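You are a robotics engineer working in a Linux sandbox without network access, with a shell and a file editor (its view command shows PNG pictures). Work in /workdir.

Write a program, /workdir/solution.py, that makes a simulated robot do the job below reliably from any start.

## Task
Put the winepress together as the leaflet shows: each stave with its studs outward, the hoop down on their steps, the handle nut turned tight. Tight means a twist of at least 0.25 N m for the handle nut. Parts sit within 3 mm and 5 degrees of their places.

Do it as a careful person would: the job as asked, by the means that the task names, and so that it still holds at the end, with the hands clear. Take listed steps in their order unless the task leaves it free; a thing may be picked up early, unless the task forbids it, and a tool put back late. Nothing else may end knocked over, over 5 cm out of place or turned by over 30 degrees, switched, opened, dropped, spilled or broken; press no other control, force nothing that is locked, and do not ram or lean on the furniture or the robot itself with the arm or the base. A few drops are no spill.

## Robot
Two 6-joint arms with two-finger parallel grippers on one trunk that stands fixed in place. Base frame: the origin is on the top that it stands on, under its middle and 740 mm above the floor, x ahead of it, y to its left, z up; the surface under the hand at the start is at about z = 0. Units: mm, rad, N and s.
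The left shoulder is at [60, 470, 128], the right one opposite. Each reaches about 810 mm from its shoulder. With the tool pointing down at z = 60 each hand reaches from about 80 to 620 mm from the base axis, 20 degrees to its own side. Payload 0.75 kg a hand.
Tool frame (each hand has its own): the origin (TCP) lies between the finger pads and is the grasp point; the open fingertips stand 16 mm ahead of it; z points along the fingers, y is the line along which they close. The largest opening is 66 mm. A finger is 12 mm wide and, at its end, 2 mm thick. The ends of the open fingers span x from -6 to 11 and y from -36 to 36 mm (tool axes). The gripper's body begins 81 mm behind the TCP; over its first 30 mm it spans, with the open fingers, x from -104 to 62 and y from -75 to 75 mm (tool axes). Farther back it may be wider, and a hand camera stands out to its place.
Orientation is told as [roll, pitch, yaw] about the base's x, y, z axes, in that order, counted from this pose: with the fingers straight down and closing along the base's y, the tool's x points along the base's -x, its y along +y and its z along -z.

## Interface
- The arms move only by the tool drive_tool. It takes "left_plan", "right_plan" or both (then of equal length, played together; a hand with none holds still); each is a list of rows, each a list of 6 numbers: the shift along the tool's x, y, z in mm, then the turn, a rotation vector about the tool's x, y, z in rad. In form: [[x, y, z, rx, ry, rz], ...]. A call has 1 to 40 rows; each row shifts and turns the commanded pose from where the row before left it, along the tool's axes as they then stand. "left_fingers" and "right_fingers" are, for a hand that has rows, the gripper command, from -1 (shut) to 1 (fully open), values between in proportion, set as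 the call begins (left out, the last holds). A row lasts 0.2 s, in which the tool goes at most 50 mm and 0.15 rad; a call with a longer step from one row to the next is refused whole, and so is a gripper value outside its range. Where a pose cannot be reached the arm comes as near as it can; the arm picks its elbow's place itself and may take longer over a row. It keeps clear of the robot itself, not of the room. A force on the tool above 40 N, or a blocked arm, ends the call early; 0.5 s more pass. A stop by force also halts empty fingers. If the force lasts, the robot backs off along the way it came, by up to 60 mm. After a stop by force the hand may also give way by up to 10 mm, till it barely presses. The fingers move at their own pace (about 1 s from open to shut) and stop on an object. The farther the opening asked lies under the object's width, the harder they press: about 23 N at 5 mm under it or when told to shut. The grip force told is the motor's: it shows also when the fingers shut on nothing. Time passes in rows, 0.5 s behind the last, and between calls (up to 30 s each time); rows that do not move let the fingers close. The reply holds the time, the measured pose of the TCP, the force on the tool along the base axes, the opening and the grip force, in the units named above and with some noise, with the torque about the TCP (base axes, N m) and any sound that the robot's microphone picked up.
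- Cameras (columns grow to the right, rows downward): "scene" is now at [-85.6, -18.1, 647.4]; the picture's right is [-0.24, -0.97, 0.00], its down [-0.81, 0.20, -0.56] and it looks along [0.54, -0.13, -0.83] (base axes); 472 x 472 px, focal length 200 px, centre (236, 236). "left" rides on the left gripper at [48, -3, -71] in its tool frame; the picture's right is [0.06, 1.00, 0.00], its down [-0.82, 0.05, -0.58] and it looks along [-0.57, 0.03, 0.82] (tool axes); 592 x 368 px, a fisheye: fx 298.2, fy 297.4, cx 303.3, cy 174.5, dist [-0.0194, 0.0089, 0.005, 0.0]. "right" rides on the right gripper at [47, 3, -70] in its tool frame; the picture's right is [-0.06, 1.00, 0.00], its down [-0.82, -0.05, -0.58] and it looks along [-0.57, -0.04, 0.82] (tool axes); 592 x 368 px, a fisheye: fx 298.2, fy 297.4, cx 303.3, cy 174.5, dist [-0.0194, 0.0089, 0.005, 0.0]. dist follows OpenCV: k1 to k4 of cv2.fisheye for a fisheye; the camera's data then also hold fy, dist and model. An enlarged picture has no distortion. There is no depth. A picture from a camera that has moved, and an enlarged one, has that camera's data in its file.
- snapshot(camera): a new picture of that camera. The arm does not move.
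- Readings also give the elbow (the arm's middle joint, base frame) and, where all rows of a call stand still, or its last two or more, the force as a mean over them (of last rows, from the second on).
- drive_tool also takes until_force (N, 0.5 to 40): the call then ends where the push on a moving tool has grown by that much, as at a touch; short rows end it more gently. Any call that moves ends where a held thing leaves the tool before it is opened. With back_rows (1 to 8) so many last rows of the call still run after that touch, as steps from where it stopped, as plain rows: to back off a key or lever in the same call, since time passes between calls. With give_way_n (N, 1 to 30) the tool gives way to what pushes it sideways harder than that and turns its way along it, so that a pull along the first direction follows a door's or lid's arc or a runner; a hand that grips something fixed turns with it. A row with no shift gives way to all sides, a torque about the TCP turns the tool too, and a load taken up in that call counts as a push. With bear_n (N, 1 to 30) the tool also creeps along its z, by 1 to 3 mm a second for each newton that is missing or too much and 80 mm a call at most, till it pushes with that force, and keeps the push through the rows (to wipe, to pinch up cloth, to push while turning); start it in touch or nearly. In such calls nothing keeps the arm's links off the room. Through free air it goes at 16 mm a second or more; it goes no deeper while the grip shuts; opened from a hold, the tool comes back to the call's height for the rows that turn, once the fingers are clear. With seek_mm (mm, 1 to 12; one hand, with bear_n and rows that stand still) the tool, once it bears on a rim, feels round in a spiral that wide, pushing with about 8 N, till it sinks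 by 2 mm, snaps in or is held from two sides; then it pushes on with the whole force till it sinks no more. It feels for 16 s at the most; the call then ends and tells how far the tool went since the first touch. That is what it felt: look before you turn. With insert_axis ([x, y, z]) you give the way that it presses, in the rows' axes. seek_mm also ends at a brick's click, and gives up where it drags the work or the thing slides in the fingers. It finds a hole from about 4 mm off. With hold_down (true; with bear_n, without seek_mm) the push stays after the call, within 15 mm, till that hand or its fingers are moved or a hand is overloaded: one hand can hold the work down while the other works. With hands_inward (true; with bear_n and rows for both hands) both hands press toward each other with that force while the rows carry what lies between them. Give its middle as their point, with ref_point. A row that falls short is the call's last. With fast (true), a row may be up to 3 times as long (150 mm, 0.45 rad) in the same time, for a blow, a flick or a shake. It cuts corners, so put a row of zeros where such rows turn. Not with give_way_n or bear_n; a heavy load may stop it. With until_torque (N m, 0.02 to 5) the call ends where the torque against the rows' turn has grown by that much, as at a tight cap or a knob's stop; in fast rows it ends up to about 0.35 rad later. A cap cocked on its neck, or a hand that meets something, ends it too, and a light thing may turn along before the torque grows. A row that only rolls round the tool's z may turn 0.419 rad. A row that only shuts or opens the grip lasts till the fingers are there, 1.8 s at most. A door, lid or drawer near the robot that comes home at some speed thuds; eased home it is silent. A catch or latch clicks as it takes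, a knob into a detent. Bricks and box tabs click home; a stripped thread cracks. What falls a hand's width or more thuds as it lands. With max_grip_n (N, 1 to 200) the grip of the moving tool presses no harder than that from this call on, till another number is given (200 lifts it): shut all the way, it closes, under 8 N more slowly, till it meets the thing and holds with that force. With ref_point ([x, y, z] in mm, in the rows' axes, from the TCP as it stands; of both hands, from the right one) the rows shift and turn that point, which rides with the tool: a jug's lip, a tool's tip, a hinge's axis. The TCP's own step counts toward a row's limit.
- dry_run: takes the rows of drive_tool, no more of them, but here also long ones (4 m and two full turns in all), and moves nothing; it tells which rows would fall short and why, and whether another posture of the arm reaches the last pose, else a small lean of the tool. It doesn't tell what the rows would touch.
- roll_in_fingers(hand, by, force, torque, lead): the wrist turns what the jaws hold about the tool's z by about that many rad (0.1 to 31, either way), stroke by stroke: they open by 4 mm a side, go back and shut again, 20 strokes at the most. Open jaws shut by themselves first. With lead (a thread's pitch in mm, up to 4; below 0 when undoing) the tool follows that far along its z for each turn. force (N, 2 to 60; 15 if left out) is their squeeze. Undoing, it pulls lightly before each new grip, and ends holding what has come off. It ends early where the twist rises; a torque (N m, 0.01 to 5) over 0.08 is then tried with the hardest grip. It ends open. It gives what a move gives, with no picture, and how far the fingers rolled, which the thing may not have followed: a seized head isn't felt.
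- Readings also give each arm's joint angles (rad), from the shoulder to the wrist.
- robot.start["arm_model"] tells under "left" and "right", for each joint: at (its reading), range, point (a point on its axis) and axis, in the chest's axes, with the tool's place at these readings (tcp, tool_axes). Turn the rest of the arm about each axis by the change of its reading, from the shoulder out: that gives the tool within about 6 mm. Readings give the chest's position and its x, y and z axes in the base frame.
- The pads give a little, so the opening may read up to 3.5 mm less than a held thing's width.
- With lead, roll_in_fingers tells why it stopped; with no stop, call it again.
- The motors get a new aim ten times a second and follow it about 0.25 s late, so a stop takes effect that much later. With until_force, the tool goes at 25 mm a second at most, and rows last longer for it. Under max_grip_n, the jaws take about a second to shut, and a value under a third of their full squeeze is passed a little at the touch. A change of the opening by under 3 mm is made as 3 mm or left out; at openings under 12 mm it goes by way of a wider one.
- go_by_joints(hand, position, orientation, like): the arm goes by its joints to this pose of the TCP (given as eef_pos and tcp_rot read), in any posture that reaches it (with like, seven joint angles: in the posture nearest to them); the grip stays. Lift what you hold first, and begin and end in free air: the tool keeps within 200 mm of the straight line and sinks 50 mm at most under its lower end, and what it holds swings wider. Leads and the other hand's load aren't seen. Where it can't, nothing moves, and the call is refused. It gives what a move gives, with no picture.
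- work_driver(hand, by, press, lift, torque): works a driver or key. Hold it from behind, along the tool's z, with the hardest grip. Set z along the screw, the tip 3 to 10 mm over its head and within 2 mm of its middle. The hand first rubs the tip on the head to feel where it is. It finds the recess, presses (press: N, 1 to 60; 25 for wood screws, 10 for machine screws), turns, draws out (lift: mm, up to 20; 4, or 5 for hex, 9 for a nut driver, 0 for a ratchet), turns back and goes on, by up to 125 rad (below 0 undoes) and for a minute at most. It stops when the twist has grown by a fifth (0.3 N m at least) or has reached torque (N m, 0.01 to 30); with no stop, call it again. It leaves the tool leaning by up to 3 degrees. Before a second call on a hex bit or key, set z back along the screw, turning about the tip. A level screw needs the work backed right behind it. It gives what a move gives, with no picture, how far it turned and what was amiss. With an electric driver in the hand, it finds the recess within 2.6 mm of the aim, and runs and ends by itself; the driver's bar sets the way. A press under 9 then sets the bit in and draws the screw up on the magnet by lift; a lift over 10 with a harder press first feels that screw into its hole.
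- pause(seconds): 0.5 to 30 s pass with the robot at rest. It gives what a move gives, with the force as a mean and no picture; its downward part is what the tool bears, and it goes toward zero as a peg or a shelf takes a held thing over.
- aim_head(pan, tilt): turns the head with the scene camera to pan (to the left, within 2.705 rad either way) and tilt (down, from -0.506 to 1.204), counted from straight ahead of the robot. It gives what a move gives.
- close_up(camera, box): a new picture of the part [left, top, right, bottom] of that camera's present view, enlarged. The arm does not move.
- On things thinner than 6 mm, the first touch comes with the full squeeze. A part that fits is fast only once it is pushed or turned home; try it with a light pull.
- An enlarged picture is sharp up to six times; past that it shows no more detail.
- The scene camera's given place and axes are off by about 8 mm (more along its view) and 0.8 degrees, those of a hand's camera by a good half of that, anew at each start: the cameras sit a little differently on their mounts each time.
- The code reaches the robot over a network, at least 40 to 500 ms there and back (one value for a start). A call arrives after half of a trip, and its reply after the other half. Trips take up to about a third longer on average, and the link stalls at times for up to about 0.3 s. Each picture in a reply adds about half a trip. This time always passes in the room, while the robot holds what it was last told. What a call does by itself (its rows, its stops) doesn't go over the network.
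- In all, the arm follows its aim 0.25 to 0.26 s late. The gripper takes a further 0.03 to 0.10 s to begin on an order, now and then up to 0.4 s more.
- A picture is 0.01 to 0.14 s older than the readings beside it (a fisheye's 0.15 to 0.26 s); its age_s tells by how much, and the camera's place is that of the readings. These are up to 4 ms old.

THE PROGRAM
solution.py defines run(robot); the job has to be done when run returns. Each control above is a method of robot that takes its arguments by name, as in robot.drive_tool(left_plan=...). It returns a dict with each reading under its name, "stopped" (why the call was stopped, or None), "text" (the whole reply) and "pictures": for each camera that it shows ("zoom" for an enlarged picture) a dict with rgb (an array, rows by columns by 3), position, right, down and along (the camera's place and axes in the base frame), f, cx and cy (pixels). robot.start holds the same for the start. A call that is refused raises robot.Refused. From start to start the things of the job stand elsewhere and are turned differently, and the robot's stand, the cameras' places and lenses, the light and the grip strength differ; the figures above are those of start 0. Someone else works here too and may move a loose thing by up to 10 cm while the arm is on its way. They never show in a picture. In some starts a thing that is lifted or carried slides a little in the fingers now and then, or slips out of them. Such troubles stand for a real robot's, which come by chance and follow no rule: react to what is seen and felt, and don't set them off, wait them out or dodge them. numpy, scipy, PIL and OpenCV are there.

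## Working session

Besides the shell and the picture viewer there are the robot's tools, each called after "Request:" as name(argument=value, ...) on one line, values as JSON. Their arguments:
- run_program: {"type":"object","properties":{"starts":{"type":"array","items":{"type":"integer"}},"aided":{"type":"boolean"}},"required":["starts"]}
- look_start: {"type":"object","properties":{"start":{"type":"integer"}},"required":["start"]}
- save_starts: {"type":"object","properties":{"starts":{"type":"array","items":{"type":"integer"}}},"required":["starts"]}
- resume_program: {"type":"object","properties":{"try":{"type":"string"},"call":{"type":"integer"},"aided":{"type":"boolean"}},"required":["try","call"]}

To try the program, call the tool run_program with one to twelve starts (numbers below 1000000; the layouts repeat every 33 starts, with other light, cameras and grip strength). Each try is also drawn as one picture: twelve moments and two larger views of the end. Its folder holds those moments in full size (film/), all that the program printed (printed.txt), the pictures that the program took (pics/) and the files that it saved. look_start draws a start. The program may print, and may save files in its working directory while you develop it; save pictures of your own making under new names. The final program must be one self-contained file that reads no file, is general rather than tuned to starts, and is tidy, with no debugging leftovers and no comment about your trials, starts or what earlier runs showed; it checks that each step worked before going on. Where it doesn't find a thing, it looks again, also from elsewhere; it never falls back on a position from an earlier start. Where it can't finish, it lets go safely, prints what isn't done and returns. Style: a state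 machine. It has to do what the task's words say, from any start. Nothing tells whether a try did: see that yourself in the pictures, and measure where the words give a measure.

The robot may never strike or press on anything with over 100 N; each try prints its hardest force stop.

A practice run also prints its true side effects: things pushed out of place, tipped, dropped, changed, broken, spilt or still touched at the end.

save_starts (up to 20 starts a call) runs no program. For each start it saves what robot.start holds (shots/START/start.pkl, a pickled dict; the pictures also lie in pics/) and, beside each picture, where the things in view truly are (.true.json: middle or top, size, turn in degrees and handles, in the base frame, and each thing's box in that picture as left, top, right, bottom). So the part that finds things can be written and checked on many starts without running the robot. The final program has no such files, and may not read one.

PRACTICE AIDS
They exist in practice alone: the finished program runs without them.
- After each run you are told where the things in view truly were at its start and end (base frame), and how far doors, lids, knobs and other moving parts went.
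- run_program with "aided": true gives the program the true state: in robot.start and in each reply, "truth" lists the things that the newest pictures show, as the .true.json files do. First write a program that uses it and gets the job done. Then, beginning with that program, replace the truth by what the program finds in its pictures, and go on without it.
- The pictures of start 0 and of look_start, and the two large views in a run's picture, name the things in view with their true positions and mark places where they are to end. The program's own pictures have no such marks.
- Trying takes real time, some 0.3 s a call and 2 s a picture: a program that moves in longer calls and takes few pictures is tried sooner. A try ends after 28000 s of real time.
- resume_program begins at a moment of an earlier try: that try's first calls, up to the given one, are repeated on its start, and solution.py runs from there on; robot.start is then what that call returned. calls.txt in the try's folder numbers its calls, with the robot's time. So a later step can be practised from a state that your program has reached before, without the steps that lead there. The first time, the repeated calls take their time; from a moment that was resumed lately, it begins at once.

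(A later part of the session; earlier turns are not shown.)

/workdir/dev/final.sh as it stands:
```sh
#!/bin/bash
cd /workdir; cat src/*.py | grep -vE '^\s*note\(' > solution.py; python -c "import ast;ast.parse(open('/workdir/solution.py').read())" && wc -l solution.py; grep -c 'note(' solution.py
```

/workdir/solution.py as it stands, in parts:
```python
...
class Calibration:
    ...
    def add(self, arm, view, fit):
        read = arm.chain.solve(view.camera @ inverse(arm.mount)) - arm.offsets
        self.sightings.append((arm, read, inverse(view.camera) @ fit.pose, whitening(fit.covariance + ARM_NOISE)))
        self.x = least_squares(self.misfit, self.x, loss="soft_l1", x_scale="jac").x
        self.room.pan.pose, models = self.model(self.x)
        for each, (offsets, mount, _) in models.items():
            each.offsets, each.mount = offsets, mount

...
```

```bash
cd /workdir; cat src/65_errand.py src/70_nut.py
```

```text
# ---------------------------------------------------------------- moving a part

AT_REST = (10.0, 10.0, 3.0, 0.005, 0.005, 0.12)
TILTED = (6.0, 6.0, 3.0, 0.04, 0.04, 0.08)
NEARLY_THERE = (1.5, 1.5, 1.5, 0.004, 0.004, 0.006)
HELD_FAST = (1.0, 1.0, 1.0, 0.03, 0.008, 0.03)
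IN_HAND = (7.0, 1.0, 10.0, 0.08, 0.15, 0.04)
SLIDES = [(0, 0, -down) for down in (0, 4, 8, 12, 16, 20)] + [(x, y, 0) for x, y in ((5, 0), (-5, 0), (0, 5), (0, -5))]
IN_PLACE = (1.0, 1.0, 1.0, 0.01, 0.01, 0.02)
LET_GO = (3.0, 3.0, 5.0, 0.05, 0.05, 0.05)
MISSES = [(0, 0, z) for z in (5, 10, 15)] + [(x, y) for x in (-2, 2) for y in (-2, 2)]
PROBES = [np.zeros(3)] * 2 + [(0.8 + 0.25 * k) * heading(2.4 * k) for k in range(8)]
PUSH, THREADING_PUSH = 1.5, 4.0


def check_rest(room, arm, part):
    """Finds how a part that was just let go has come to rest."""
    fit = room.fit_twice_seen(arm, part, IN_PLACE, LET_GO, MISSES)
    note("check", fit, fit.x[:6], fit.x[6:])
    if fit.support < 0.5:
        raise Setback(f"the {part.kind.name} is not where it was left")
    part.pose = fit.pose


class Errand:
    """One part's way, in one hand, from where it rests to another place.

    The load is the part in the tool's frame while it is held, and the goal is where the arm finds that it has to go.
    """

    def __init__(self, room, part, take, leave):
        self.room, self.part, self.take, self.leave = room, part, take, leave
        self.arm, self.hold, self.name = take.arm, take.hold, part.kind.name
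        self.load, self.goal = None, leave.frame

    @property
    def held(self):
        return self.load.at(self.arm.tool @ self.load.pose)

    def tool_for(self, frame):
        return frame @ inverse(self.load.pose)

    def height_over(self, frame):
        return self.held.pose[2, 3] - frame[2, 3]

    def is_feasible(self):
        """Whether there is a clear way for the part, and the robot will let the hand take it."""
        arm, take, leave = self.arm, self.take, self.leave
        space = self.room.space(arm, self.hold.width, self.part.at(self.hold.pose), [self.part])
        if space.route(take.posture(take.place.stroke), leave.posture(leave.place.stroke)) is None:
            return False
        self.room.park(self.room.other(arm))
        nearer = shifted(self.hold.tool_for(take.frame), 5.0 * unit(arm.base.middle - self.part.middle))
        corners = self.room.space(arm, self.hold.opening).route(arm.angles, arm.posture(backed_off(nearer)))
        return corners is not None and arm.is_allowed(corners + [arm.posture(nearer), take.posture(take.place.stroke)])

    def approach(self):
        """Brings the open fingers over the part, finds it anew, and tells whether the hold still suits it."""
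        arm, part = self.arm, self.part
        part.pose = self.take.frame
        arm.set_fingers(self.hold.opening)
        self.room.space(arm, self.hold.opening).go(arm.posture(backed_off(self.hold.tool_for(part.pose))))
        for _ in range(3):
            expected = part.pose
            self.sight_part()
            if turn_of(part.pose, expected) > 0.6:
                return False
            arm.glide(backed_off(self.hold.tool_for(part.pose)))
            if length(part.pose[:3, 3] - expected[:3, 3]) < 10:
                return True
        raise Setback(f"the {self.name} does not stay put")

    def sight_part(self):
        part, group = self.part, self.room.group_of(self.part)
        others, view = self.room.things(*group), self.arm.look(part.points, 40.0)
        guesses = [moved(group, shifted(part.pose, [x, y, 0])) for x in (0, -9, 9) for y in (0, -9, 9)]
        spread = AT_REST if tilt_of(part.pose) < 0.04 else TILTED
        found = moved(group, best_fit([view], guesses, spread, 10.0, others).pose)
        if self.hold in HOLDS[STAVE]:
            _, found = fit_facing([view], found, spread, others)
        fit = fit_things([view], found[:1], NEARLY_THERE, 3.0, others + found[1:])
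        note("seen", fit, difference(fit.pose, part.pose, part.shape.middle), round(fit.merit, 2))
        if fit.support < 0.5:
            raise Setback(f"the {self.name} is not where it was")
        for thing, place in zip(group[1:], found[1:]):
            thing.pose = levelled(place.pose, thing.pose[2, 3])
        part.pose = fit.pose

    def grasp(self):
        arm, tool = self.arm, self.hold.tool_for(self.part.pose)
        arm.glide(backed_off(tool, 7.0))
        arm.settle(tool)
        width = arm.set_fingers(0.0)
        note("grasp", None, difference(arm.tool, tool, FINGERTIP), width)
        if not -4.5 < width - self.hold.width < 2.0:
            raise Setback(f"the fingers did not close on the {self.name}")
        self.load = self.part.at(inverse(arm.tool) @ self.part.pose)
        self.load.pose[1, 3] = self.hold.pose[1, 3]
        self.room.forget(self.part)
        arm.glide(raised(arm.tool, self.take.place.stroke), 10.0)

    def holds_on(self):
        return self.load is not None and self.arm.opening > max(self.hold.width - 4.5, 1.5)

    def examine(self, drift=None):
        """Finds how the part sits in the fingers.

        Near the press the scene camera helps. The drift is how far the arm finds the press from where that camera
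        does, with its spread; the spread left after the pictures of the part is taken up in the goal.
        """
        if not self.holds_on():
            raise Setback(f"the {self.name} has slipped out of the fingers")
        room, guess = self.room, self.load.pose
        near, tool = self.arm.look(self.held.points, 15.0), self.arm.tool
        sights = [Sight(near, self.part.shape, lambda x: tool @ nudged(guess, x, FINGERTIP), room.things() + near.robot_parts)]
        shift, spread = drift or (np.zeros(3), np.full(3, 0.01))
        if drift:
            far = room.scene_view(self.held.points, 20.0)
            sights.append(Sight(far, self.part.shape, lambda x: shifted(sights[0].placing(x), -shift - x[6:]),
                                room.things() + far.robot_parts))
        starts = [np.r_[(slide @ tool[:3, :3]) * [1, 0, 1], 0, turn] for slide in SLIDES for turn in (0, -0.1, 0.1)]
        fit = surest_fit(sights, np.r_[HELD_FAST, spread], np.r_[IN_HAND, spread], starts)
        note("held", fit, fit.x[:6], fit.x[6:], [len(sight.hits) for sight in sights])
        if fit.support < 0.45:
            raise Setback(f"the {self.name} is not to be seen in the hand")
        self.load.pose, self.goal = inverse(tool) @ fit.pose, shifted(self.leave.frame, shift + fit.x[6:])

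    def carry(self):
        self.examine()
        above = self.tool_for(raised(self.leave.frame, self.leave.place.stroke))
        self.room.space(self.arm, self.hold.width, self.load).go(self.arm.posture(above))

    def sight_drift(self):
        """How far from its known place the hand's camera finds the part's seat, and how sure that is."""
        point = self.leave.frame[:3, 3]
        if self.part.kind is STAVE:
            view = self.arm.look([point], 60.0)
            fit = fit_things([view], [self.room.pan], NEARLY_THERE, 3.0, self.room.fitted + [self.held], point)
            note("goal", fit, fit.x)
            if fit.support > 0.6:
                return fit.x[:3], np.sqrt(np.diag(fit.covariance)[:3]) + 0.2
        return np.zeros(3), DRIFT

    def push_down(self, frame, start, end, pace):
        tools = [self.tool_for(raised(frame, height)) for height in (start, end)]
        note("hover", None, difference(inverse(frame) @ self.held.pose, np.eye(4)))
        self.arm.follow(self.arm.line(*tools, pace), touching=True)
        note("push", None, difference(inverse(frame) @ self.held.pose, np.eye(4)), round(end, 1), self.arm.reading("contact_force"))
        return self.height_over(frame)

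    def lower(self):
        """Takes the part straight down to its place. Where it stands on an edge instead, it tries a little aside."""
        depth, end = self.leave.place.depth, self.leave.slide - (0.0 if self.leave.slide else PUSH)
        entry, low_enough = max(depth - 8.0, end), self.leave.slide + (np.clip(0.3 * depth, 3.0, 6.0) if depth else 12.0)
        for aside in PROBES:
            self.examine(self.sight_drift() if depth else None)
            frame = shifted(self.goal, aside)
            self.arm.glide(self.tool_for(raised(frame, depth + 11.0)), 8.0)
            self.arm.glide(self.tool_for(raised(frame, depth + 5.0)), 3.0)
            height = self.push_down(frame, depth + 4.0, entry, 2.0)
            if height < depth - 3.0 and entry > end:
                height = self.push_down(frame, entry, end, 8.0)
            if height < low_enough and self.holds_on():
                self.goal = frame
                return
            self.arm.glide(self.tool_for(raised(frame, depth + 14.0)), 8.0, touching=True)
        raise Setback(f"the {self.name} does not go in")

    def thread(self):
        """Turns the nut on to its thread under a light push, and tries it with a light pull."""
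        arm, turn = self.arm, self.leave.place.turn
        frames = [raised(screwed(self.goal, part * turn), -THREADING_PUSH) for part in eased(turn / 0.1)]
        arm.follow([arm.posture(self.tool_for(frame)) for frame in frames], touching=True)
        tool = arm.tool
        arm.glide(raised(tool, 7.0), 3.0, touching=True)
        note("pull", None, difference(arm.tool, tool, FINGERTIP), self.height_over(self.goal), arm.reading("contact_force"))
        if arm.tool[2, 3] - tool[2, 3] > 3.0:
            raise Setback("the handle nut has not taken the thread")
        arm.glide(tool, 3.0, touching=True)

    def release(self):
        self.part.pose = screwed(self.leave.frame, self.leave.place.turn)
        self.room.loose.append(self.part)
        self.let_go()

    def let_go(self):
        """Opens the fingers and draws them back."""
        arm, self.load = self.arm, None
        arm.relax()
        arm.set_fingers(max(self.hold.opening, arm.opening))
        arm.glide(backed_off(arm.tool), touching=True)

    def draw_out(self):
        """Lifts the part straight up, clear of any socket or spindle."""
        rise = self.leave.place.stroke - self.height_over(self.leave.frame)
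        self.arm.glide(raised(self.arm.tool, float(np.clip(rise, 10.0, self.leave.place.stroke))), 8.0, touching=True)

    def turn_aside(self):
        """Makes for a free spot on the table instead."""
        mover = Mover(self.room, self.part)
        stops = [stop for rest in mover.rests([self.arm]) for stop in mover.stops(rest, [(self.arm, self.hold)]).values()]
        self.leave = min(stops, key=lambda stop: stop.cost, default=self.leave)


def nudge_hoop(room, hoop, seat):
    """Pushes the hoop, which has some play on the staves, to the middle of its seat with the shut fingers."""
    outward = bearing_of(hoop.pose[:3, 3] - seat[:3, 3])
    mover = Mover(room, hoop)
    place = Place([standing(seat[:3, 3], outward + turn) for turn in (-0.2, 0.0, 0.2)])
    for stop in sorted(mover.stops(place, mover.ways(HOOP_NUDGES)).values(), key=lambda stop: stop.cost)[:1]:
        arm, tool = stop.arm, stop.hold.tool_for(stop.frame)
        beside = shifted(tool, 8.0 * stop.frame[:3, 0])
        room.park(room.other(arm))
        arm.set_fingers(0.0)
        room.space(arm, 0.0).go(arm.posture(backed_off(beside, 30.0)))
        arm.glide(beside, 8.0)
        arm.glide(shifted(tool, 4.0 * stop.frame[:3, 0]), 2.0)
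        arm.glide(tool, 1.0, touching=True)
        note("nudge", None, difference(arm.tool, tool, FINGERTIP), round(outward, 2), stop.cost)
        arm.glide(beside, 4.0, touching=True)
        arm.glide(backed_off(beside, 30.0), touching=True)
        check_rest(room, arm, hoop)


# ---------------------------------------------------------------- tightening the nut

FORK_OPENING, FORK_PLAY = 54.0, 1.0
HANDLE_LEVEL = 30.0
ON_SPINDLE = (0.5, 0.5, 3.0, 0.005, 0.005, 1.0)
ROLL_LIMIT = 2.6
TWIST = 0.55
MOST_STROKES = 22


class Fork:
    """Screws the nut down. The open fingers straddle its handle, and the wrist rolls it on by half turns.

    The fingers come from straight above, or lean from the shoulder's side as little as the arm's reach allows.
    """

    def __init__(self, room, nut, level):
        self.room, self.nut, self.level = room, nut, level
        self.arm = min(room.arms, key=lambda arm: length(arm.chain.shoulder - nut.middle))
        self.strokes, self.friction = 0, 0.0
        for self.lean in np.arange(0.0, 0.45, 0.04):
            angles = self.arm.chain.solve(self.tool(0.0, lifted=True))
            if angles is not None and angles[2] - self.arm.chain.crook > 0.5:
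                break

    @property
    def height(self):
        return self.nut.pose[2, 3] - self.level

    @property
    def rolled(self):
        """The wrist's angle, counted clockwise as seen from above."""
        return self.arm.chain.sense * self.arm.angles[5]

    @property
    def twist(self):
        return float(self.arm.reading("wrist_torque") @ -self.arm.tool[:3, 2]) - self.friction

    def tool(self, yaw, lifted):
        """The tool's pose with the fingers to either side of a handle at this yaw, or just clear above it."""
        middle = self.nut.pose[:3, 3] + HANDLE_LEVEL * UP
        along = leaning(bearing_of(middle - self.arm.chain.shoulder), self.lean)[:, 2]
        across = unit(np.cross(along, heading(yaw)))
        depth = -17.0 - 28.0 * math.tan(self.lean) if lifted else 7.0 + 20.0 * math.tan(self.lean)
        return pose(middle + (depth - FINGERTIP[2]) * along, np.c_[np.cross(across, along), across, along])

    def sight(self):
        """Finds how high the nut is and how its handle stands."""
        nut = self.nut
        starts = [(0, 0, z, 0, 0, yaw) for z in (-2, 2) for yaw in np.arange(-1.5, 1.6, 0.3)]
        fit = self.room.fit_twice_seen(self.arm, nut, ON_SPINDLE, ON_SPINDLE, starts)
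        note("nut", fit, fit.x[:6], self.height + fit.x[2])
        if fit.support < 0.5:
            raise Setback("the handle nut is not to be seen on the spindle")
        nut.pose = standing(np.r_[self.room.pan.pose[:2, 3], fit.pose[2, 3]], yaw_of(fit.pose))

    def wound_back(self, lifted):
        """The joint angles that put the fork over the handle, with the wrist rolled back."""
        postures = [self.arm.posture(self.tool(yaw_of(self.nut.pose) + turn, lifted)) for turn in (0, math.pi)]
        return min(postures, key=lambda angles: abs(self.arm.chain.sense * angles[5] + ROLL_LIMIT / 2))

    def hover(self):
        arm, angles = self.arm, self.wound_back(lifted=True)
        if abs(arm.opening - FORK_OPENING) > 3:
            arm.set_fingers(FORK_OPENING)
        if length(arm.tool[:3, 3] - arm.chain.forward(angles)[:3, 3]) > 10:
            self.room.park(self.room.other(arm))
            self.room.space(arm, FORK_OPENING).go(angles)
        elif abs(arm.angles[5] - angles[5]) > 0.1:
            arm.travel([angles])

    def roll(self, end, step, **options):
        others, rolls = self.arm.angles[:5], np.linspace(self.rolled, end, 2 + int(abs(end - self.rolled) / step))
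        return self.arm.follow([np.r_[others, self.arm.chain.sense * roll] for roll in rolls[1:]], touching=True, **options)

    def stroke(self):
        """Turns the nut on as far as the wrist goes, and tells whether it came to a stop on the way."""
        arm, self.strokes = self.arm, self.strokes + 1
        self.hover()
        if self.strokes % 4 == 1:
            self.sight()
            self.hover()
        arm.glide(arm.chain.forward(self.wound_back(lifted=False)), 10.0)
        start = self.rolled
        self.roll(start + FORK_PLAY / 2, 0.14)
        self.friction += self.twist
        stopped = self.roll(ROLL_LIMIT, 0.14 if self.height > 2 * PITCH else 0.1, until_torque=0.25)
        self.nut.pose = screwed(self.nut.pose, max(self.rolled - start - FORK_PLAY, 0.0))
        note("stroke", None, None, round(self.lean, 2), round(self.height, 1), round(self.friction, 2), round(self.twist, 2), stopped)
        return stopped is not None

    def pull_tight(self):
        """Rolls on in small steps, and tells whether the twist has reached its mark twice running."""
        arm, start, reached = self.arm, self.rolled, 0
        for _ in range(20):
            if reached == 2 or self.rolled > ROLL_LIMIT + 0.25:
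                break
            arm.drive([arm.command @ standing([0, 0, 0], 0.03)] * 3)
            reached = reached + 1 if self.twist > TWIST else 0
            note("twist", None, None, round(self.rolled - start, 3), round(self.twist, 2))
        self.nut.pose = screwed(self.nut.pose, self.rolled - start)
        return reached == 2

    def withdraw(self):
        """Eases the fingers off the handle and lifts them clear."""
        arm = self.arm
        self.roll(self.rolled - FORK_PLAY / 2, 0.14)
        arm.glide(pose(self.tool(0.0, lifted=True)[:3, 3], arm.tool[:3, :3]), 10.0, touching=True)
```

```bash
cd /workdir; cat src/80_job.py; cat dev/dbg.py; cat tmp/drop2.py
```

```text
# ---------------------------------------------------------------- the job

MOST_ATTEMPTS = 14
STARTING_TURN = 1.0
HOOP_PLAY = 1.7


class Seat:
    """Where a part belongs, in the pan's frame, and the height of what it has to be lowered into or over."""

    def __init__(self, kind, frame, top, most_slide=0.0, turn=0.0):
        self.kind, self.frame, self.depth, self.most_slide, self.turn = kind, frame, top - frame[2, 3], most_slide, turn

    def place(self, pan):
        frame = pan.pose @ self.frame
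        return Place([frame] if self.kind is STAVE else turned_every_way(frame), self.depth, self.most_slide, self.turn)

    def guesses(self, pan):
        """The poses in which a part may sit here, or be stuck on its way down."""
        yaws = np.arange(0.0, math.pi, 0.35) if self.kind is NUT else (0.0, math.pi)[:1 + (self.kind is STAVE)]
        return [pan.pose @ self.frame @ standing(rise * UP, yaw) for rise in np.arange(0.0, self.depth, 10.0) for yaw in yaws]

    def misfit(self, part, pan):
        """How far a part is beside this seat, over it and turned from it."""
        frame = inverse(pan.pose @ self.frame) @ part.pose
        return length(frame[:2, 3]), frame[2, 3], turn_of(frame, np.eye(4)) if self.kind is STAVE else tilt_of(frame)

    def is_filled_by(self, part, pan):
        aside, above, turn = self.misfit(part, pan)
        return aside < 5.0 and -5.0 < above < 3.0 and turn < 4 * DEGREE


def leaflet_order():
    stack = (DISC, PLATE, SPACER, SPACER, WASHER)
    levels = FLOOR + np.cumsum([0.0] + [kind.height for kind in stack])
    on_spindle = [Seat(kind, pose(level * UP), SPINDLE_TOP, 52.0) for kind, level in zip(stack, levels)]
    staves = [Seat(STAVE, SOCKETS[index], SOCKET_TOP) for index in (4, 5, 3, 6, 2, 7, 1, 8, 0, 9)]
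    hoop = Seat(HOOP, pose((FLOOR + STAVE_STEP) * UP), FLOOR + STAVE_LENGTH, 20.0)
    nut = Seat(NUT, pose((levels[-1] + THREAD_START) * UP), SPINDLE_TOP, turn=STARTING_TURN)
    return on_spindle[:4] + staves + [hoop] + on_spindle[4:] + [nut]


class State(Enum):
    WAKE = auto()
    CALIBRATE = auto()
    SURVEY = auto()
    TRACE = auto()
    SPOT = auto()
    SEARCH = auto()
    CHOOSE = auto()
    APPROACH = auto()
    GRASP = auto()
    CARRY = auto()
    LOWER = auto()
    THREAD = auto()
    RELEASE = auto()
    CHECK = auto()
    CENTRE = auto()
    TURN = auto()
    TIGHTEN = auto()
    RECOVER = auto()
    FINISH = auto()
    DONE = auto()


class Job:
    """The state machine. Each state has a method of its name that returns the next state.

    Seats holds what is still to be fitted, in order. Errands and setbacks are counted for the seat in hand.
    """

    def __init__(self, robot):
        self.room, self.state, self.seats = Room(robot), State.WAKE, leaflet_order()
        self.troubles = (Setback, robot.Refused)
        self.errand, self.fork, self.calibrated, self.tight = None, None, False, False
        self.errands, self.setbacks, self.nudges, self.last_place = [], 0, 0, None

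    def step(self):
        try:
            self.state = getattr(self, self.state.name.lower())()
        except self.troubles as trouble:
            print(f"{self.state.name.lower()}: {trouble}")
            self.setbacks += 1
            self.state = State.RECOVER if self.setbacks + len(self.errands) < MOST_ATTEMPTS else State.FINISH

    def wake(self):
        for arm in self.room.arms:
            arm.travel([arm.home])
        self.room.head.aim(0.2 * math.sin(2.0 * self.setbacks), HEAD_TILT)
        self.room.find_pan()
        return State.SURVEY

    def calibrate(self):
        calibration = Calibration(self.room)
        for arm in self.room.arms:
            calibration.calibrate(arm)
            self.room.park(arm)
        self.room.align_head()
        self.calibrated = True
        return State.SURVEY

    def survey(self):
        self.room.survey()
        return State.SPOT if self.last_place is None else State.TRACE

    def trace(self):
        """Looks from close by for a part that went astray, at its seat and where it was last."""
        room, seat, point, self.last_place = self.room, self.seats[0], self.last_place, None
        at_press = length(point[:2] - room.pan.pose[:2, 3]) < 120.0
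        if room.missing(seat.kind):
            room.search(seat.kind, np.r_[point[:2], 100.0 if at_press else 40.0], [seat.guesses(room.pan)] * at_press)
        for arm in room.arms:
            room.park(arm)
        return State.SPOT

    def spot(self):
        room, views = self.room, self.room.overview()
        for kind in STOCK:
            room.find_on_table(kind, views, room.scene_view)
        if not self.calibrated:
            return State.CALIBRATE
        return State.SEARCH if self.seats and not room.at_hand(self.seats[0].kind) else State.CHOOSE

    def search(self):
        """Looks with the hands' cameras on the press and the rack, behind them, and then all over the table."""
        room, seat = self.room, self.seats[0]
        tall = [thing.middle for thing in (room.rack, room.pan) if thing]
        behind = [point + 140.0 * unit(point - room.head.eye[:3, 3]) for point in tall]
        spread_out = [(x, y) for y in (480, 240, 0, -240, -480) for x in (190, 450)]
        room.search(seat.kind, room.pan.middle, [seat.guesses(room.pan)])
        for point in tall[:-1] + behind + spread_out:
            if not room.at_hand(seat.kind):
                room.search(seat.kind, np.r_[point[:2], 40.0])
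        if not room.at_hand(seat.kind):
            raise Setback(f"no {seat.kind.name} is in sight")
        return State.CHOOSE

    def choose(self):
        self.errand = None
        if not self.seats:
            return State.TURN
        room, seat = self.room, self.seats[0]
        parts = room.at_hand(seat.kind)
        for part in parts:
            if seat.is_filled_by(part, room.pan):
                return self.accept(part)
        if not parts:
            return State.RECOVER
        if self.setbacks + len(self.errands) >= MOST_ATTEMPTS:
            return State.FINISH
        self.errand = self.plan(parts, seat.place(room.pan))
        self.errands.append(self.errand)
        note("plan", None, None, describe(self))
        return State.APPROACH

    def plan(self, parts, target):
        """The easiest errand for one of some parts: for those that stand free, else the racked, else the fallen ones.

        A hold that was tried before for this seat counts as harder. With no errand, a part has to be traced anew.
        """
        room, tried = self.room, Counter((errand.arm, errand.hold) for errand in self.errands)
        parts = sorted(parts, key=lambda part: -length(part.middle - room.arms[1].chain.shoulder))
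        fallen = [part for part in parts if tilt_of(part.pose) > math.pi / 4]
        racked = [part for part in parts if part in room.racked]
        free = [part for part in parts if part not in fallen + racked]
        for some in (free, racked[:1] + racked[1:][-1:], racked[1:-1], fallen):
            plans = [(cost + 8.0 * rank + 10.0 * tried[take.arm, take.hold], Errand(room, part, take, leave))
                     for rank, part in enumerate(some) for cost, take, leave in Mover(room, part).choices(target)]
            for _, errand in sorted(plans, key=lambda plan: plan[0])[:16]:
                if errand.is_feasible():
                    return errand
        doubtful = parts[self.setbacks % len(parts)]
        room.forget(doubtful)
        self.last_place = doubtful.middle
        raise Setback(f"no arm can take the {doubtful.kind.name} to its place")

    def accept(self, part):
        """Counts a part as fitted and goes on to the next seat, once the hoop is centred."""
        room, seat = self.room, self.seats[0]
        if seat.kind is HOOP and seat.misfit(part, room.pan)[0] > HOOP_PLAY and self.nudges < 3:
            return State.CENTRE
        room.forget(part)
        room.fitted.append(part)
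        if seat.kind is NUT:
            self.fork = Fork(room, part, seat.frame[2, 3] - THREAD_START)
        self.seats, self.errands, self.setbacks = self.seats[1:], [], 0
        return State.CHOOSE

    def approach(self):
        return State.GRASP if self.errand.approach() else State.CHOOSE

    def grasp(self):
        self.errand.grasp()
        return State.CARRY

    def carry(self):
        self.errand.carry()
        return State.LOWER

    def lower(self):
        self.errand.lower()
        return State.THREAD if self.errand.leave.place.turn else State.RELEASE

    def thread(self):
        self.errand.thread()
        return State.RELEASE

    def release(self):
        self.errand.release()
        return State.CHECK

    def check(self):
        errand = self.errand
        if tilt_of(errand.part.pose) > ASKEW:
            return State.RECOVER
        check_rest(self.room, errand.arm, errand.part)
        if errand.leave.place.depth and not self.seats[0].is_filled_by(errand.part, self.room.pan):
            raise Setback(f"the {errand.name} does not sit right")
        return State.CHOOSE

    def centre(self):
        self.nudges += 1
        hoop = next(part for part in self.room.loose if part.kind is HOOP)
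        nudge_hoop(self.room, hoop, self.room.pan.pose @ self.seats[0].frame)
        return State.CHOOSE

    def turn(self):
        if self.fork.strokes == MOST_STROKES:
            return State.FINISH
        if self.fork.stroke():
            return State.TIGHTEN
        self.fork.withdraw()
        return State.TURN

    def tighten(self):
        reached = self.fork.pull_tight()
        self.fork.withdraw()
        self.fork.sight()
        self.tight = reached and self.fork.height < 2.0
        return State.FINISH if self.tight else State.TURN

    def recover(self):
        """Tries again with a part that is still held, or clears the hands away and takes stock."""
        errand = self.errand
        if errand and errand.holds_on() and self.setbacks < MOST_ATTEMPTS // 2:
            if self.setbacks % 2 == 0:
                errand.turn_aside()
            errand.draw_out()
            return State.CARRY
        if errand:
            self.errand, self.last_place = None, (errand.held if errand.load else errand.part).middle
            if errand.part not in self.room.racked or self.setbacks > 1:
                self.room.forget(errand.part)
            errand.let_go()
        for arm in self.room.arms:
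            self.room.park(arm)
        return State.SURVEY if self.calibrated else State.WAKE

    def finish(self):
        """Sets down what is still held, takes the hands away, and tells what is not done."""
        errand, steps = self.errand, []
        if errand and errand.holds_on():
            steps += [errand.draw_out, errand.turn_aside, errand.carry, errand.lower]
        steps += [errand.let_go] if errand else []
        for step in steps + [partial(self.room.park, arm) for arm in self.room.arms]:
            try:
                step()
            except self.troubles as trouble:
                print(f"finish: {trouble}")
        undone = [f"{count} x {name} not fitted" for name, count in Counter(seat.kind.name for seat in self.seats).items()]
        undone += [] if self.tight else ["the handle nut not tight"]
        print("Not done: " + ", ".join(undone) if undone else "The winepress is together and its nut is tight.")
        return State.DONE


def run(robot):
    job = Job(robot)
    while job.state is not State.DONE:
        job.step()


import pickle,time,os,glob,traceback,io
from PIL import Image
np.set_printoptions(precision=1,suppress=True,linewidth=170)
CALLS=[0]; LOG=[]
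def drawfit(view,fits,scale=1.0):
    im=cv2.resize(np.clip(view.rgb,0,255).astype(np.uint8),None,fx=scale,fy=scale,interpolation=cv2.INTER_CUBIC)
    for f in fits:
      for s in f.sights:
        if s.view is not view or not len(s.points): continue
        u=(view.pixels_of(apply(s.placing(f.x),s.points))+0.5)*scale-0.5
        for p,h in zip(u,s.hits): cv2.circle(im,(int(round(p[0]*8)),int(round(p[1]*8))),8,(0,255,0) if h>0.4 else (0,120,255),-1,cv2.LINE_AA,3)
    return im
def log(*a):
    with open('log.txt','a') as f: print(CALLS[0],*a,file=f)
def note(tag,fit,d=None,*more):
    if not LOG: return
    if fit is not None:
        for k,v in enumerate({id(s.view):s.view for s in fit.sights}.values()):
            n=f'n{CALLS[0]:04d}_{tag}'
            while os.path.exists(n+'.jpg'): n+='+'
            Image.fromarray(drawfit(v,[fit])).save(n+'.jpg',quality=90)
    log(' ',tag,'' if fit is None else f'{fit.support:.2f}/{fit.samples}','' if d is None else np.array(d)*([1,1,1,57.3,57.3,57.3] if len(d)==6 else 1),*more)
def describe(job):
    e=job.errand; h=e.hold.pose
    return f"{e.name} {e.arm.name} {e.part.pose[:3,3].round()} cost {e.take.cost:.0f}/{e.leave.cost:.0f} slide {e.leave.slide:.0f} lean {np.degrees(np.arctan2(-h[0,2],-h[2,2])):.0f} "+("" if e.leave.place.depth else f"-> {e.leave.frame[:3,3]}")
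class Counting:
    def __init__(s,robot): s.r=robot; s.start=robot.start; s.Refused=robot.Refused
    def __getattr__(s,n):
        f=getattr(s.r,n)
        def g(**k):
            r=f(**k)
            CALLS[0]+=1
            with open('replies.pkl','ab') as o: pickle.dump((CALLS[0],n,k,{**r,'pictures':{c:{a:b for a,b in p.items() if a!='rgb'} for c,p in r.get('pictures',{}).items() if c=='zoom'}}),o)
            if r.get('stopped') or 'out of reach' in r.get('text','') or 'fall short' in r.get('text','') or 'sound' in r.get('text','').lower() or 'heard' in r.get('text','').lower(): log('  TEXT',n,r.get('stopped'),' | '.join(l for l in r['text'].split('\n') if not l.startswith(('left_','right_','chest','head pan','clock')))[:400])
            return r
        return g
def registry(robot):
    R={id(robot):'ROBOT',id(robot.Refused):'robot.Refused'}
    for n,v in list(globals().items()):
        if isinstance(v,(Kind,Shape)) or isinstance(v,type) and v.__module__==Kind.__module__: R[id(v)]=n
        if isinstance(v,Kind): R[id(v.shape)]=n+'.shape'
    N={id(v):n for n,v in globals().items() if isinstance(v,Kind)}
    for n,H in (('HOLDS',HOLDS),('RIGHTING_HOLDS',RIGHTING_HOLDS)):
        for k,hs in H.items():
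            for i,h in enumerate(hs): R[id(h)]=f'{n}[{N[id(k)]}][{i}]'
    for m in State: R[id(m)]='State.'+m.name
    return R
def dump(job,name):
    R=registry(job.room.link.robot)
    class P(pickle.Pickler):
        def persistent_id(s,o):
            if isinstance(o,np.ndarray) and o.size>100000: return f'np.zeros({o.shape},np.uint8)'
            return R.get(id(o))
    with open(name,'wb') as f: P(f).dump(job)
def restore(robot,name):
    class U(pickle.Unpickler):
        def persistent_load(s,p): return robot if p=='ROBOT' else eval(p,globals(),{'robot':robot})
    return U(open(name,'rb')).load()
def begin(robot):
    robot=Counting(robot); LOG.append(1); os.makedirs('ck',exist_ok=True)
    if robot.start['clock']>0:
        name=open('/workdir/tmp/resume').read().strip(); CALLS[0]=int(os.path.basename(name)[:4]); job=restore(robot,name)
        job.__dict__.setdefault('last_place',None); PATCH(job); return job
    return Job(robot)
PATCH=lambda job: None
UNTIL=lambda job: False
def drive_job(job):
    while job.state is not State.DONE and not UNTIL(job):
        dump(job,f'ck/{CALLS[0]:04d}_{job.state.name}.pkl'); t=time.process_time(); st=job.state; n=job.setbacks
        job.step(); log(st.name,f"{job.room.link.readings['clock']:.0f}s cpu {time.process_time()-t:.1f}",'SETBACK' if job.setbacks>n else '')
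    dump(job,f'ck/{CALLS[0]:04d}_{job.state.name}.pkl'); print('seats left',len(job.seats),'calls',CALLS[0])
def run(robot):
    drive_job(begin(robot))
DROPS={13,11,9,7,5,4,3,2,1}


def drop(job, rng):
    e=job.errand; arm=e.arm; room=job.room
    above = e.tool_for(raised(e.leave.frame, e.leave.place.stroke))
    space=room.space(arm, e.hold.width, e.load)
    corners=space.route(arm.angles, arm.posture(above))
    if corners:
        keep=arm.follow; rows=int(rng.integers(1,22))
        def part(path,**o):
            n=1
            while n<min(rows,len(path)) and length((arm.chain.forward(path[n])@e.load.pose)[:2,3]-room.pan.pose[:2,3])>175: n+=1
            keep(path[:n],**o)
        arm.follow=part; arm.travel(corners); del arm.follow
    t=nudged(arm.tool,np.r_[0,0,0,rng.normal(size=2)*0.05,0],e.held.middle); q=arm.reach(t)
    if q is not None and (space.room(q)>3).all(): arm.travel([q])
    log('DROP',e.name,e.held.pose[:3,3],'from',e.take.frame[:3,3])
    arm.set_fingers(arm.opening+6); arm.set_fingers(0.0)
def drive_job(job):
    done=set(); rng=np.random.default_rng(int(abs(job.room.arms[0].read_pose[0,3])*10))
    while job.state is not State.DONE and job.state is not State.TURN:
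        dump(job,f'ck/{CALLS[0]:04d}_{job.state.name}.pkl'); t=time.process_time(); st=job.state; n=job.setbacks
        if st is State.CARRY and len(job.seats) not in done and len(job.seats) in DROPS:
            done.add(len(job.seats))
            try: drop(job,rng)
            except Setback as x: log('DROPFAIL',x)
        job.step(); log(st.name,f"{job.room.link.readings['clock']:.0f}s cpu {time.process_time()-t:.1f}",'SETBACK' if job.setbacks>n else '')
        if job.setbacks>=4: break
    dump(job,f'ck/{CALLS[0]:04d}_{job.state.name}.pkl'); print('seats left',len(job.seats),'calls',CALLS[0])
```

```bash
cd /workdir; cat dev/ed.py
cat > dev/lint.py <<'EOF'
import ast,re,sys,collections
src=open('/workdir/solution.py').read(); tree=ast.parse(src)
loads=collections.Counter(); attrs_load=collections.Counter(); attrs_store=set()
for n in ast.walk(tree):
    if isinstance(n,ast.Name) and isinstance(n.ctx,ast.Load): loads[n.id]+=1
    if isinstance(n,ast.Attribute):
        if isinstance(n.ctx,ast.Load): attrs_load[n.attr]+=1
        else: attrs_store.add(n.attr)
top=set()
for n in tree.body:
    if isinstance(n,(ast.FunctionDef,ast.ClassDef)): top.add(n.name)
    if isinstance(n,ast.Assign):
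        for t in n.targets:
            for m in ast.walk(t):
                if isinstance(m,ast.Name): top.add(m.id)
    if isinstance(n,(ast.Import,ast.ImportFrom)):
        for a in n.names: top.add(a.asname or a.name)
print('unused top',[t for t in top if not loads[t]])
print('unused attrs',[a for a in attrs_store if not attrs_load[a]])
for c in tree.body:
    if isinstance(c,ast.ClassDef):
        print_=[f.name for f in c.body if isinstance(f,ast.FunctionDef) and not attrs_load[f.name] and f.name!='__init__']
        if print_ and c.name!='Job': print('unused methods',c.name,print_)
for f in ast.walk(tree):
    if isinstance(f,ast.FunctionDef):
        st={n.id for n in ast.walk(f) if isinstance(n,ast.Name) and isinstance(n.ctx,ast.Store)}|{a.arg for a in f.args.args}
        ld={n.id for n in ast.walk(f) if isinstance(n,ast.Name) and isinstance(n.ctx,ast.Load)}
        u=st-ld-{'_','self'}
        if u: print('unused local',f.name,u)
import builtins
defined=top|set(dir(builtins))|{n.id for n in ast.walk(tree) if isinstance(n,ast.Name) and isinstance(n.ctx,ast.Store)}|{a.arg for n in ast.walk(tree) if isinstance(n,ast.arguments) for a in n.args+[x for x in (n.vararg,n.kwarg) if x]}|{n.name for n in ast.walk(tree) if isinstance(n,(ast.FunctionDef,ast.ExceptHandler))}
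print('undefined',[n for n in loads if n not in defined])
for i,l in enumerate(src.split('\n'),1):
    if len(l)>int(sys.argv[1]) : print(i,len(l),l.strip()[:150])
EOF
cp solution.py tmp/solution_dev041.py; dev/final.sh; python dev/lint.py 120
```

```text
def sub(path,old,new):
    import glob
    path=path if '/' in path else glob.glob(f'/workdir/src/{path}*')[0]
    s=open(path).read(); assert s.count(old)==1,(path,old,s.count(old)); open(path,'w').write(s.replace(old,new))
def between(path,start,end,new):
    import glob
    path=path if '/' in path else glob.glob(f'/workdir/src/{path}*')[0]
    s=open(path).read(); i=s.index(start); j=s.index(end,i+1) if end else len(s); open(path,'w').write(s[:i]+new+s[j:])
2467 solution.py
0
unused top ['wrap', 'run', 'turn_between', 'ON_PRESS']
unused attrs ['sights']
unused methods Camera ['sees']
undefined []
297 121 values = (radius * radial + heights[:, None] * UP, np.tile(UP, (count, 1)), np.tile(-radial, (count, 1)),
386 125 rim = apply(socket, [[thick, -wide, depth], [thick, wide, depth], [-thick, wide, depth], [-thick, -wide, depth]])
454 123 shape.bulk = [(Convex([[x, y, z] for x, z in ((-3, 0), (147, 262), (160, 262), (230, 0)) for y in (-212, 212)]), None)]
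483 124 shape.line(finger_corner(side, opening, *start), finger_corner(side, opening, *end), first, second, BLACK, step)
708 122 """Things that move as one, by a shift and a turn about a pivot. Three more unknowns shift them in each later view."""
829 121 """At each point of a block, how many views show a colour that no known thing accounts for, less those that don't."""
844 131 cells = np.stack(np.meshgrid(point[0] + across, point[1] + across, np.arange(2.0, point[2] + 110.0, VOXEL), indexing="ij"), -1)
872 125 for shift, turn in (((5, 0, 0), 0), ((0, 5, 0), 0), ((0, 0, 8), 0), ((0, 0, 0), 0.3))]
873 129 return [[turned @ change for change in changes] for turned in [frame] + [kind.half_turned(frame, axis) for axis in range(3)]]
905 126 guesses = [[Thing(LEAFLET.shape, standing(place + [0, y, 0], yaw))] for y in (-30, 0, 30) for yaw in (-0.12, 0, 0.12)]
1103 121 return pose(self.reading("eef_pos"), Rotation.from_euler("xyz", self.reading("tcp_rot")).as_matrix() @ TOOL_DOWN)
1183 121 if stopped or any(words in self.link.readings["text"] for words in ("now the measured one", "out of reach")):
1428 122 self.loose, self.racked = ([other for other in parts if other is not part] for parts in (self.loose, self.racked))
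1565 124 left = [(unit((arm.chain.forward(angles) @ arm.mount)[:3, 3] - point), angles) for angles in vantages(space, point)]
1674 125 goal = max(postures, key=lambda angles: min((length((angles - other) * LEVERS) for other in visited), default=0))
1826 121 """The poses in which to leave the part at free places on the table, roomy and within easy reach of some arms."""
1859 122 taking, leaving = self.stops(start, self.ways(HOLDS[kind]) + righting), self.stops(target, self.ways(HOLDS[kind]))
1979 127 sights = [Sight(near, self.part.shape, lambda x: tool @ nudged(guess, x, FINGERTIP), room.things() + near.robot_parts)]
2014 121 entry, low_enough = max(depth - 8.0, end), self.leave.slide + (np.clip(0.3 * depth, 3.0, 6.0) if depth else 12.0)
2060 122 stops = [stop for rest in mover.rests([self.arm]) for stop in mover.stops(rest, [(self.arm, self.hold)]).values()]
2155 124 return self.arm.follow([np.r_[others, self.arm.chain.sense * roll] for roll in rolls[1:]], touching=True, **options)
2210 126 return [pan.pose @ self.frame @ standing(rise * UP, yaw) for rise in np.arange(0.0, self.depth, 10.0) for yaw in yaws]
2458 123 undone = [f"{count} x {name} not fitted" for name, count in Counter(seat.kind.name for seat in self.seats).items()]
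```

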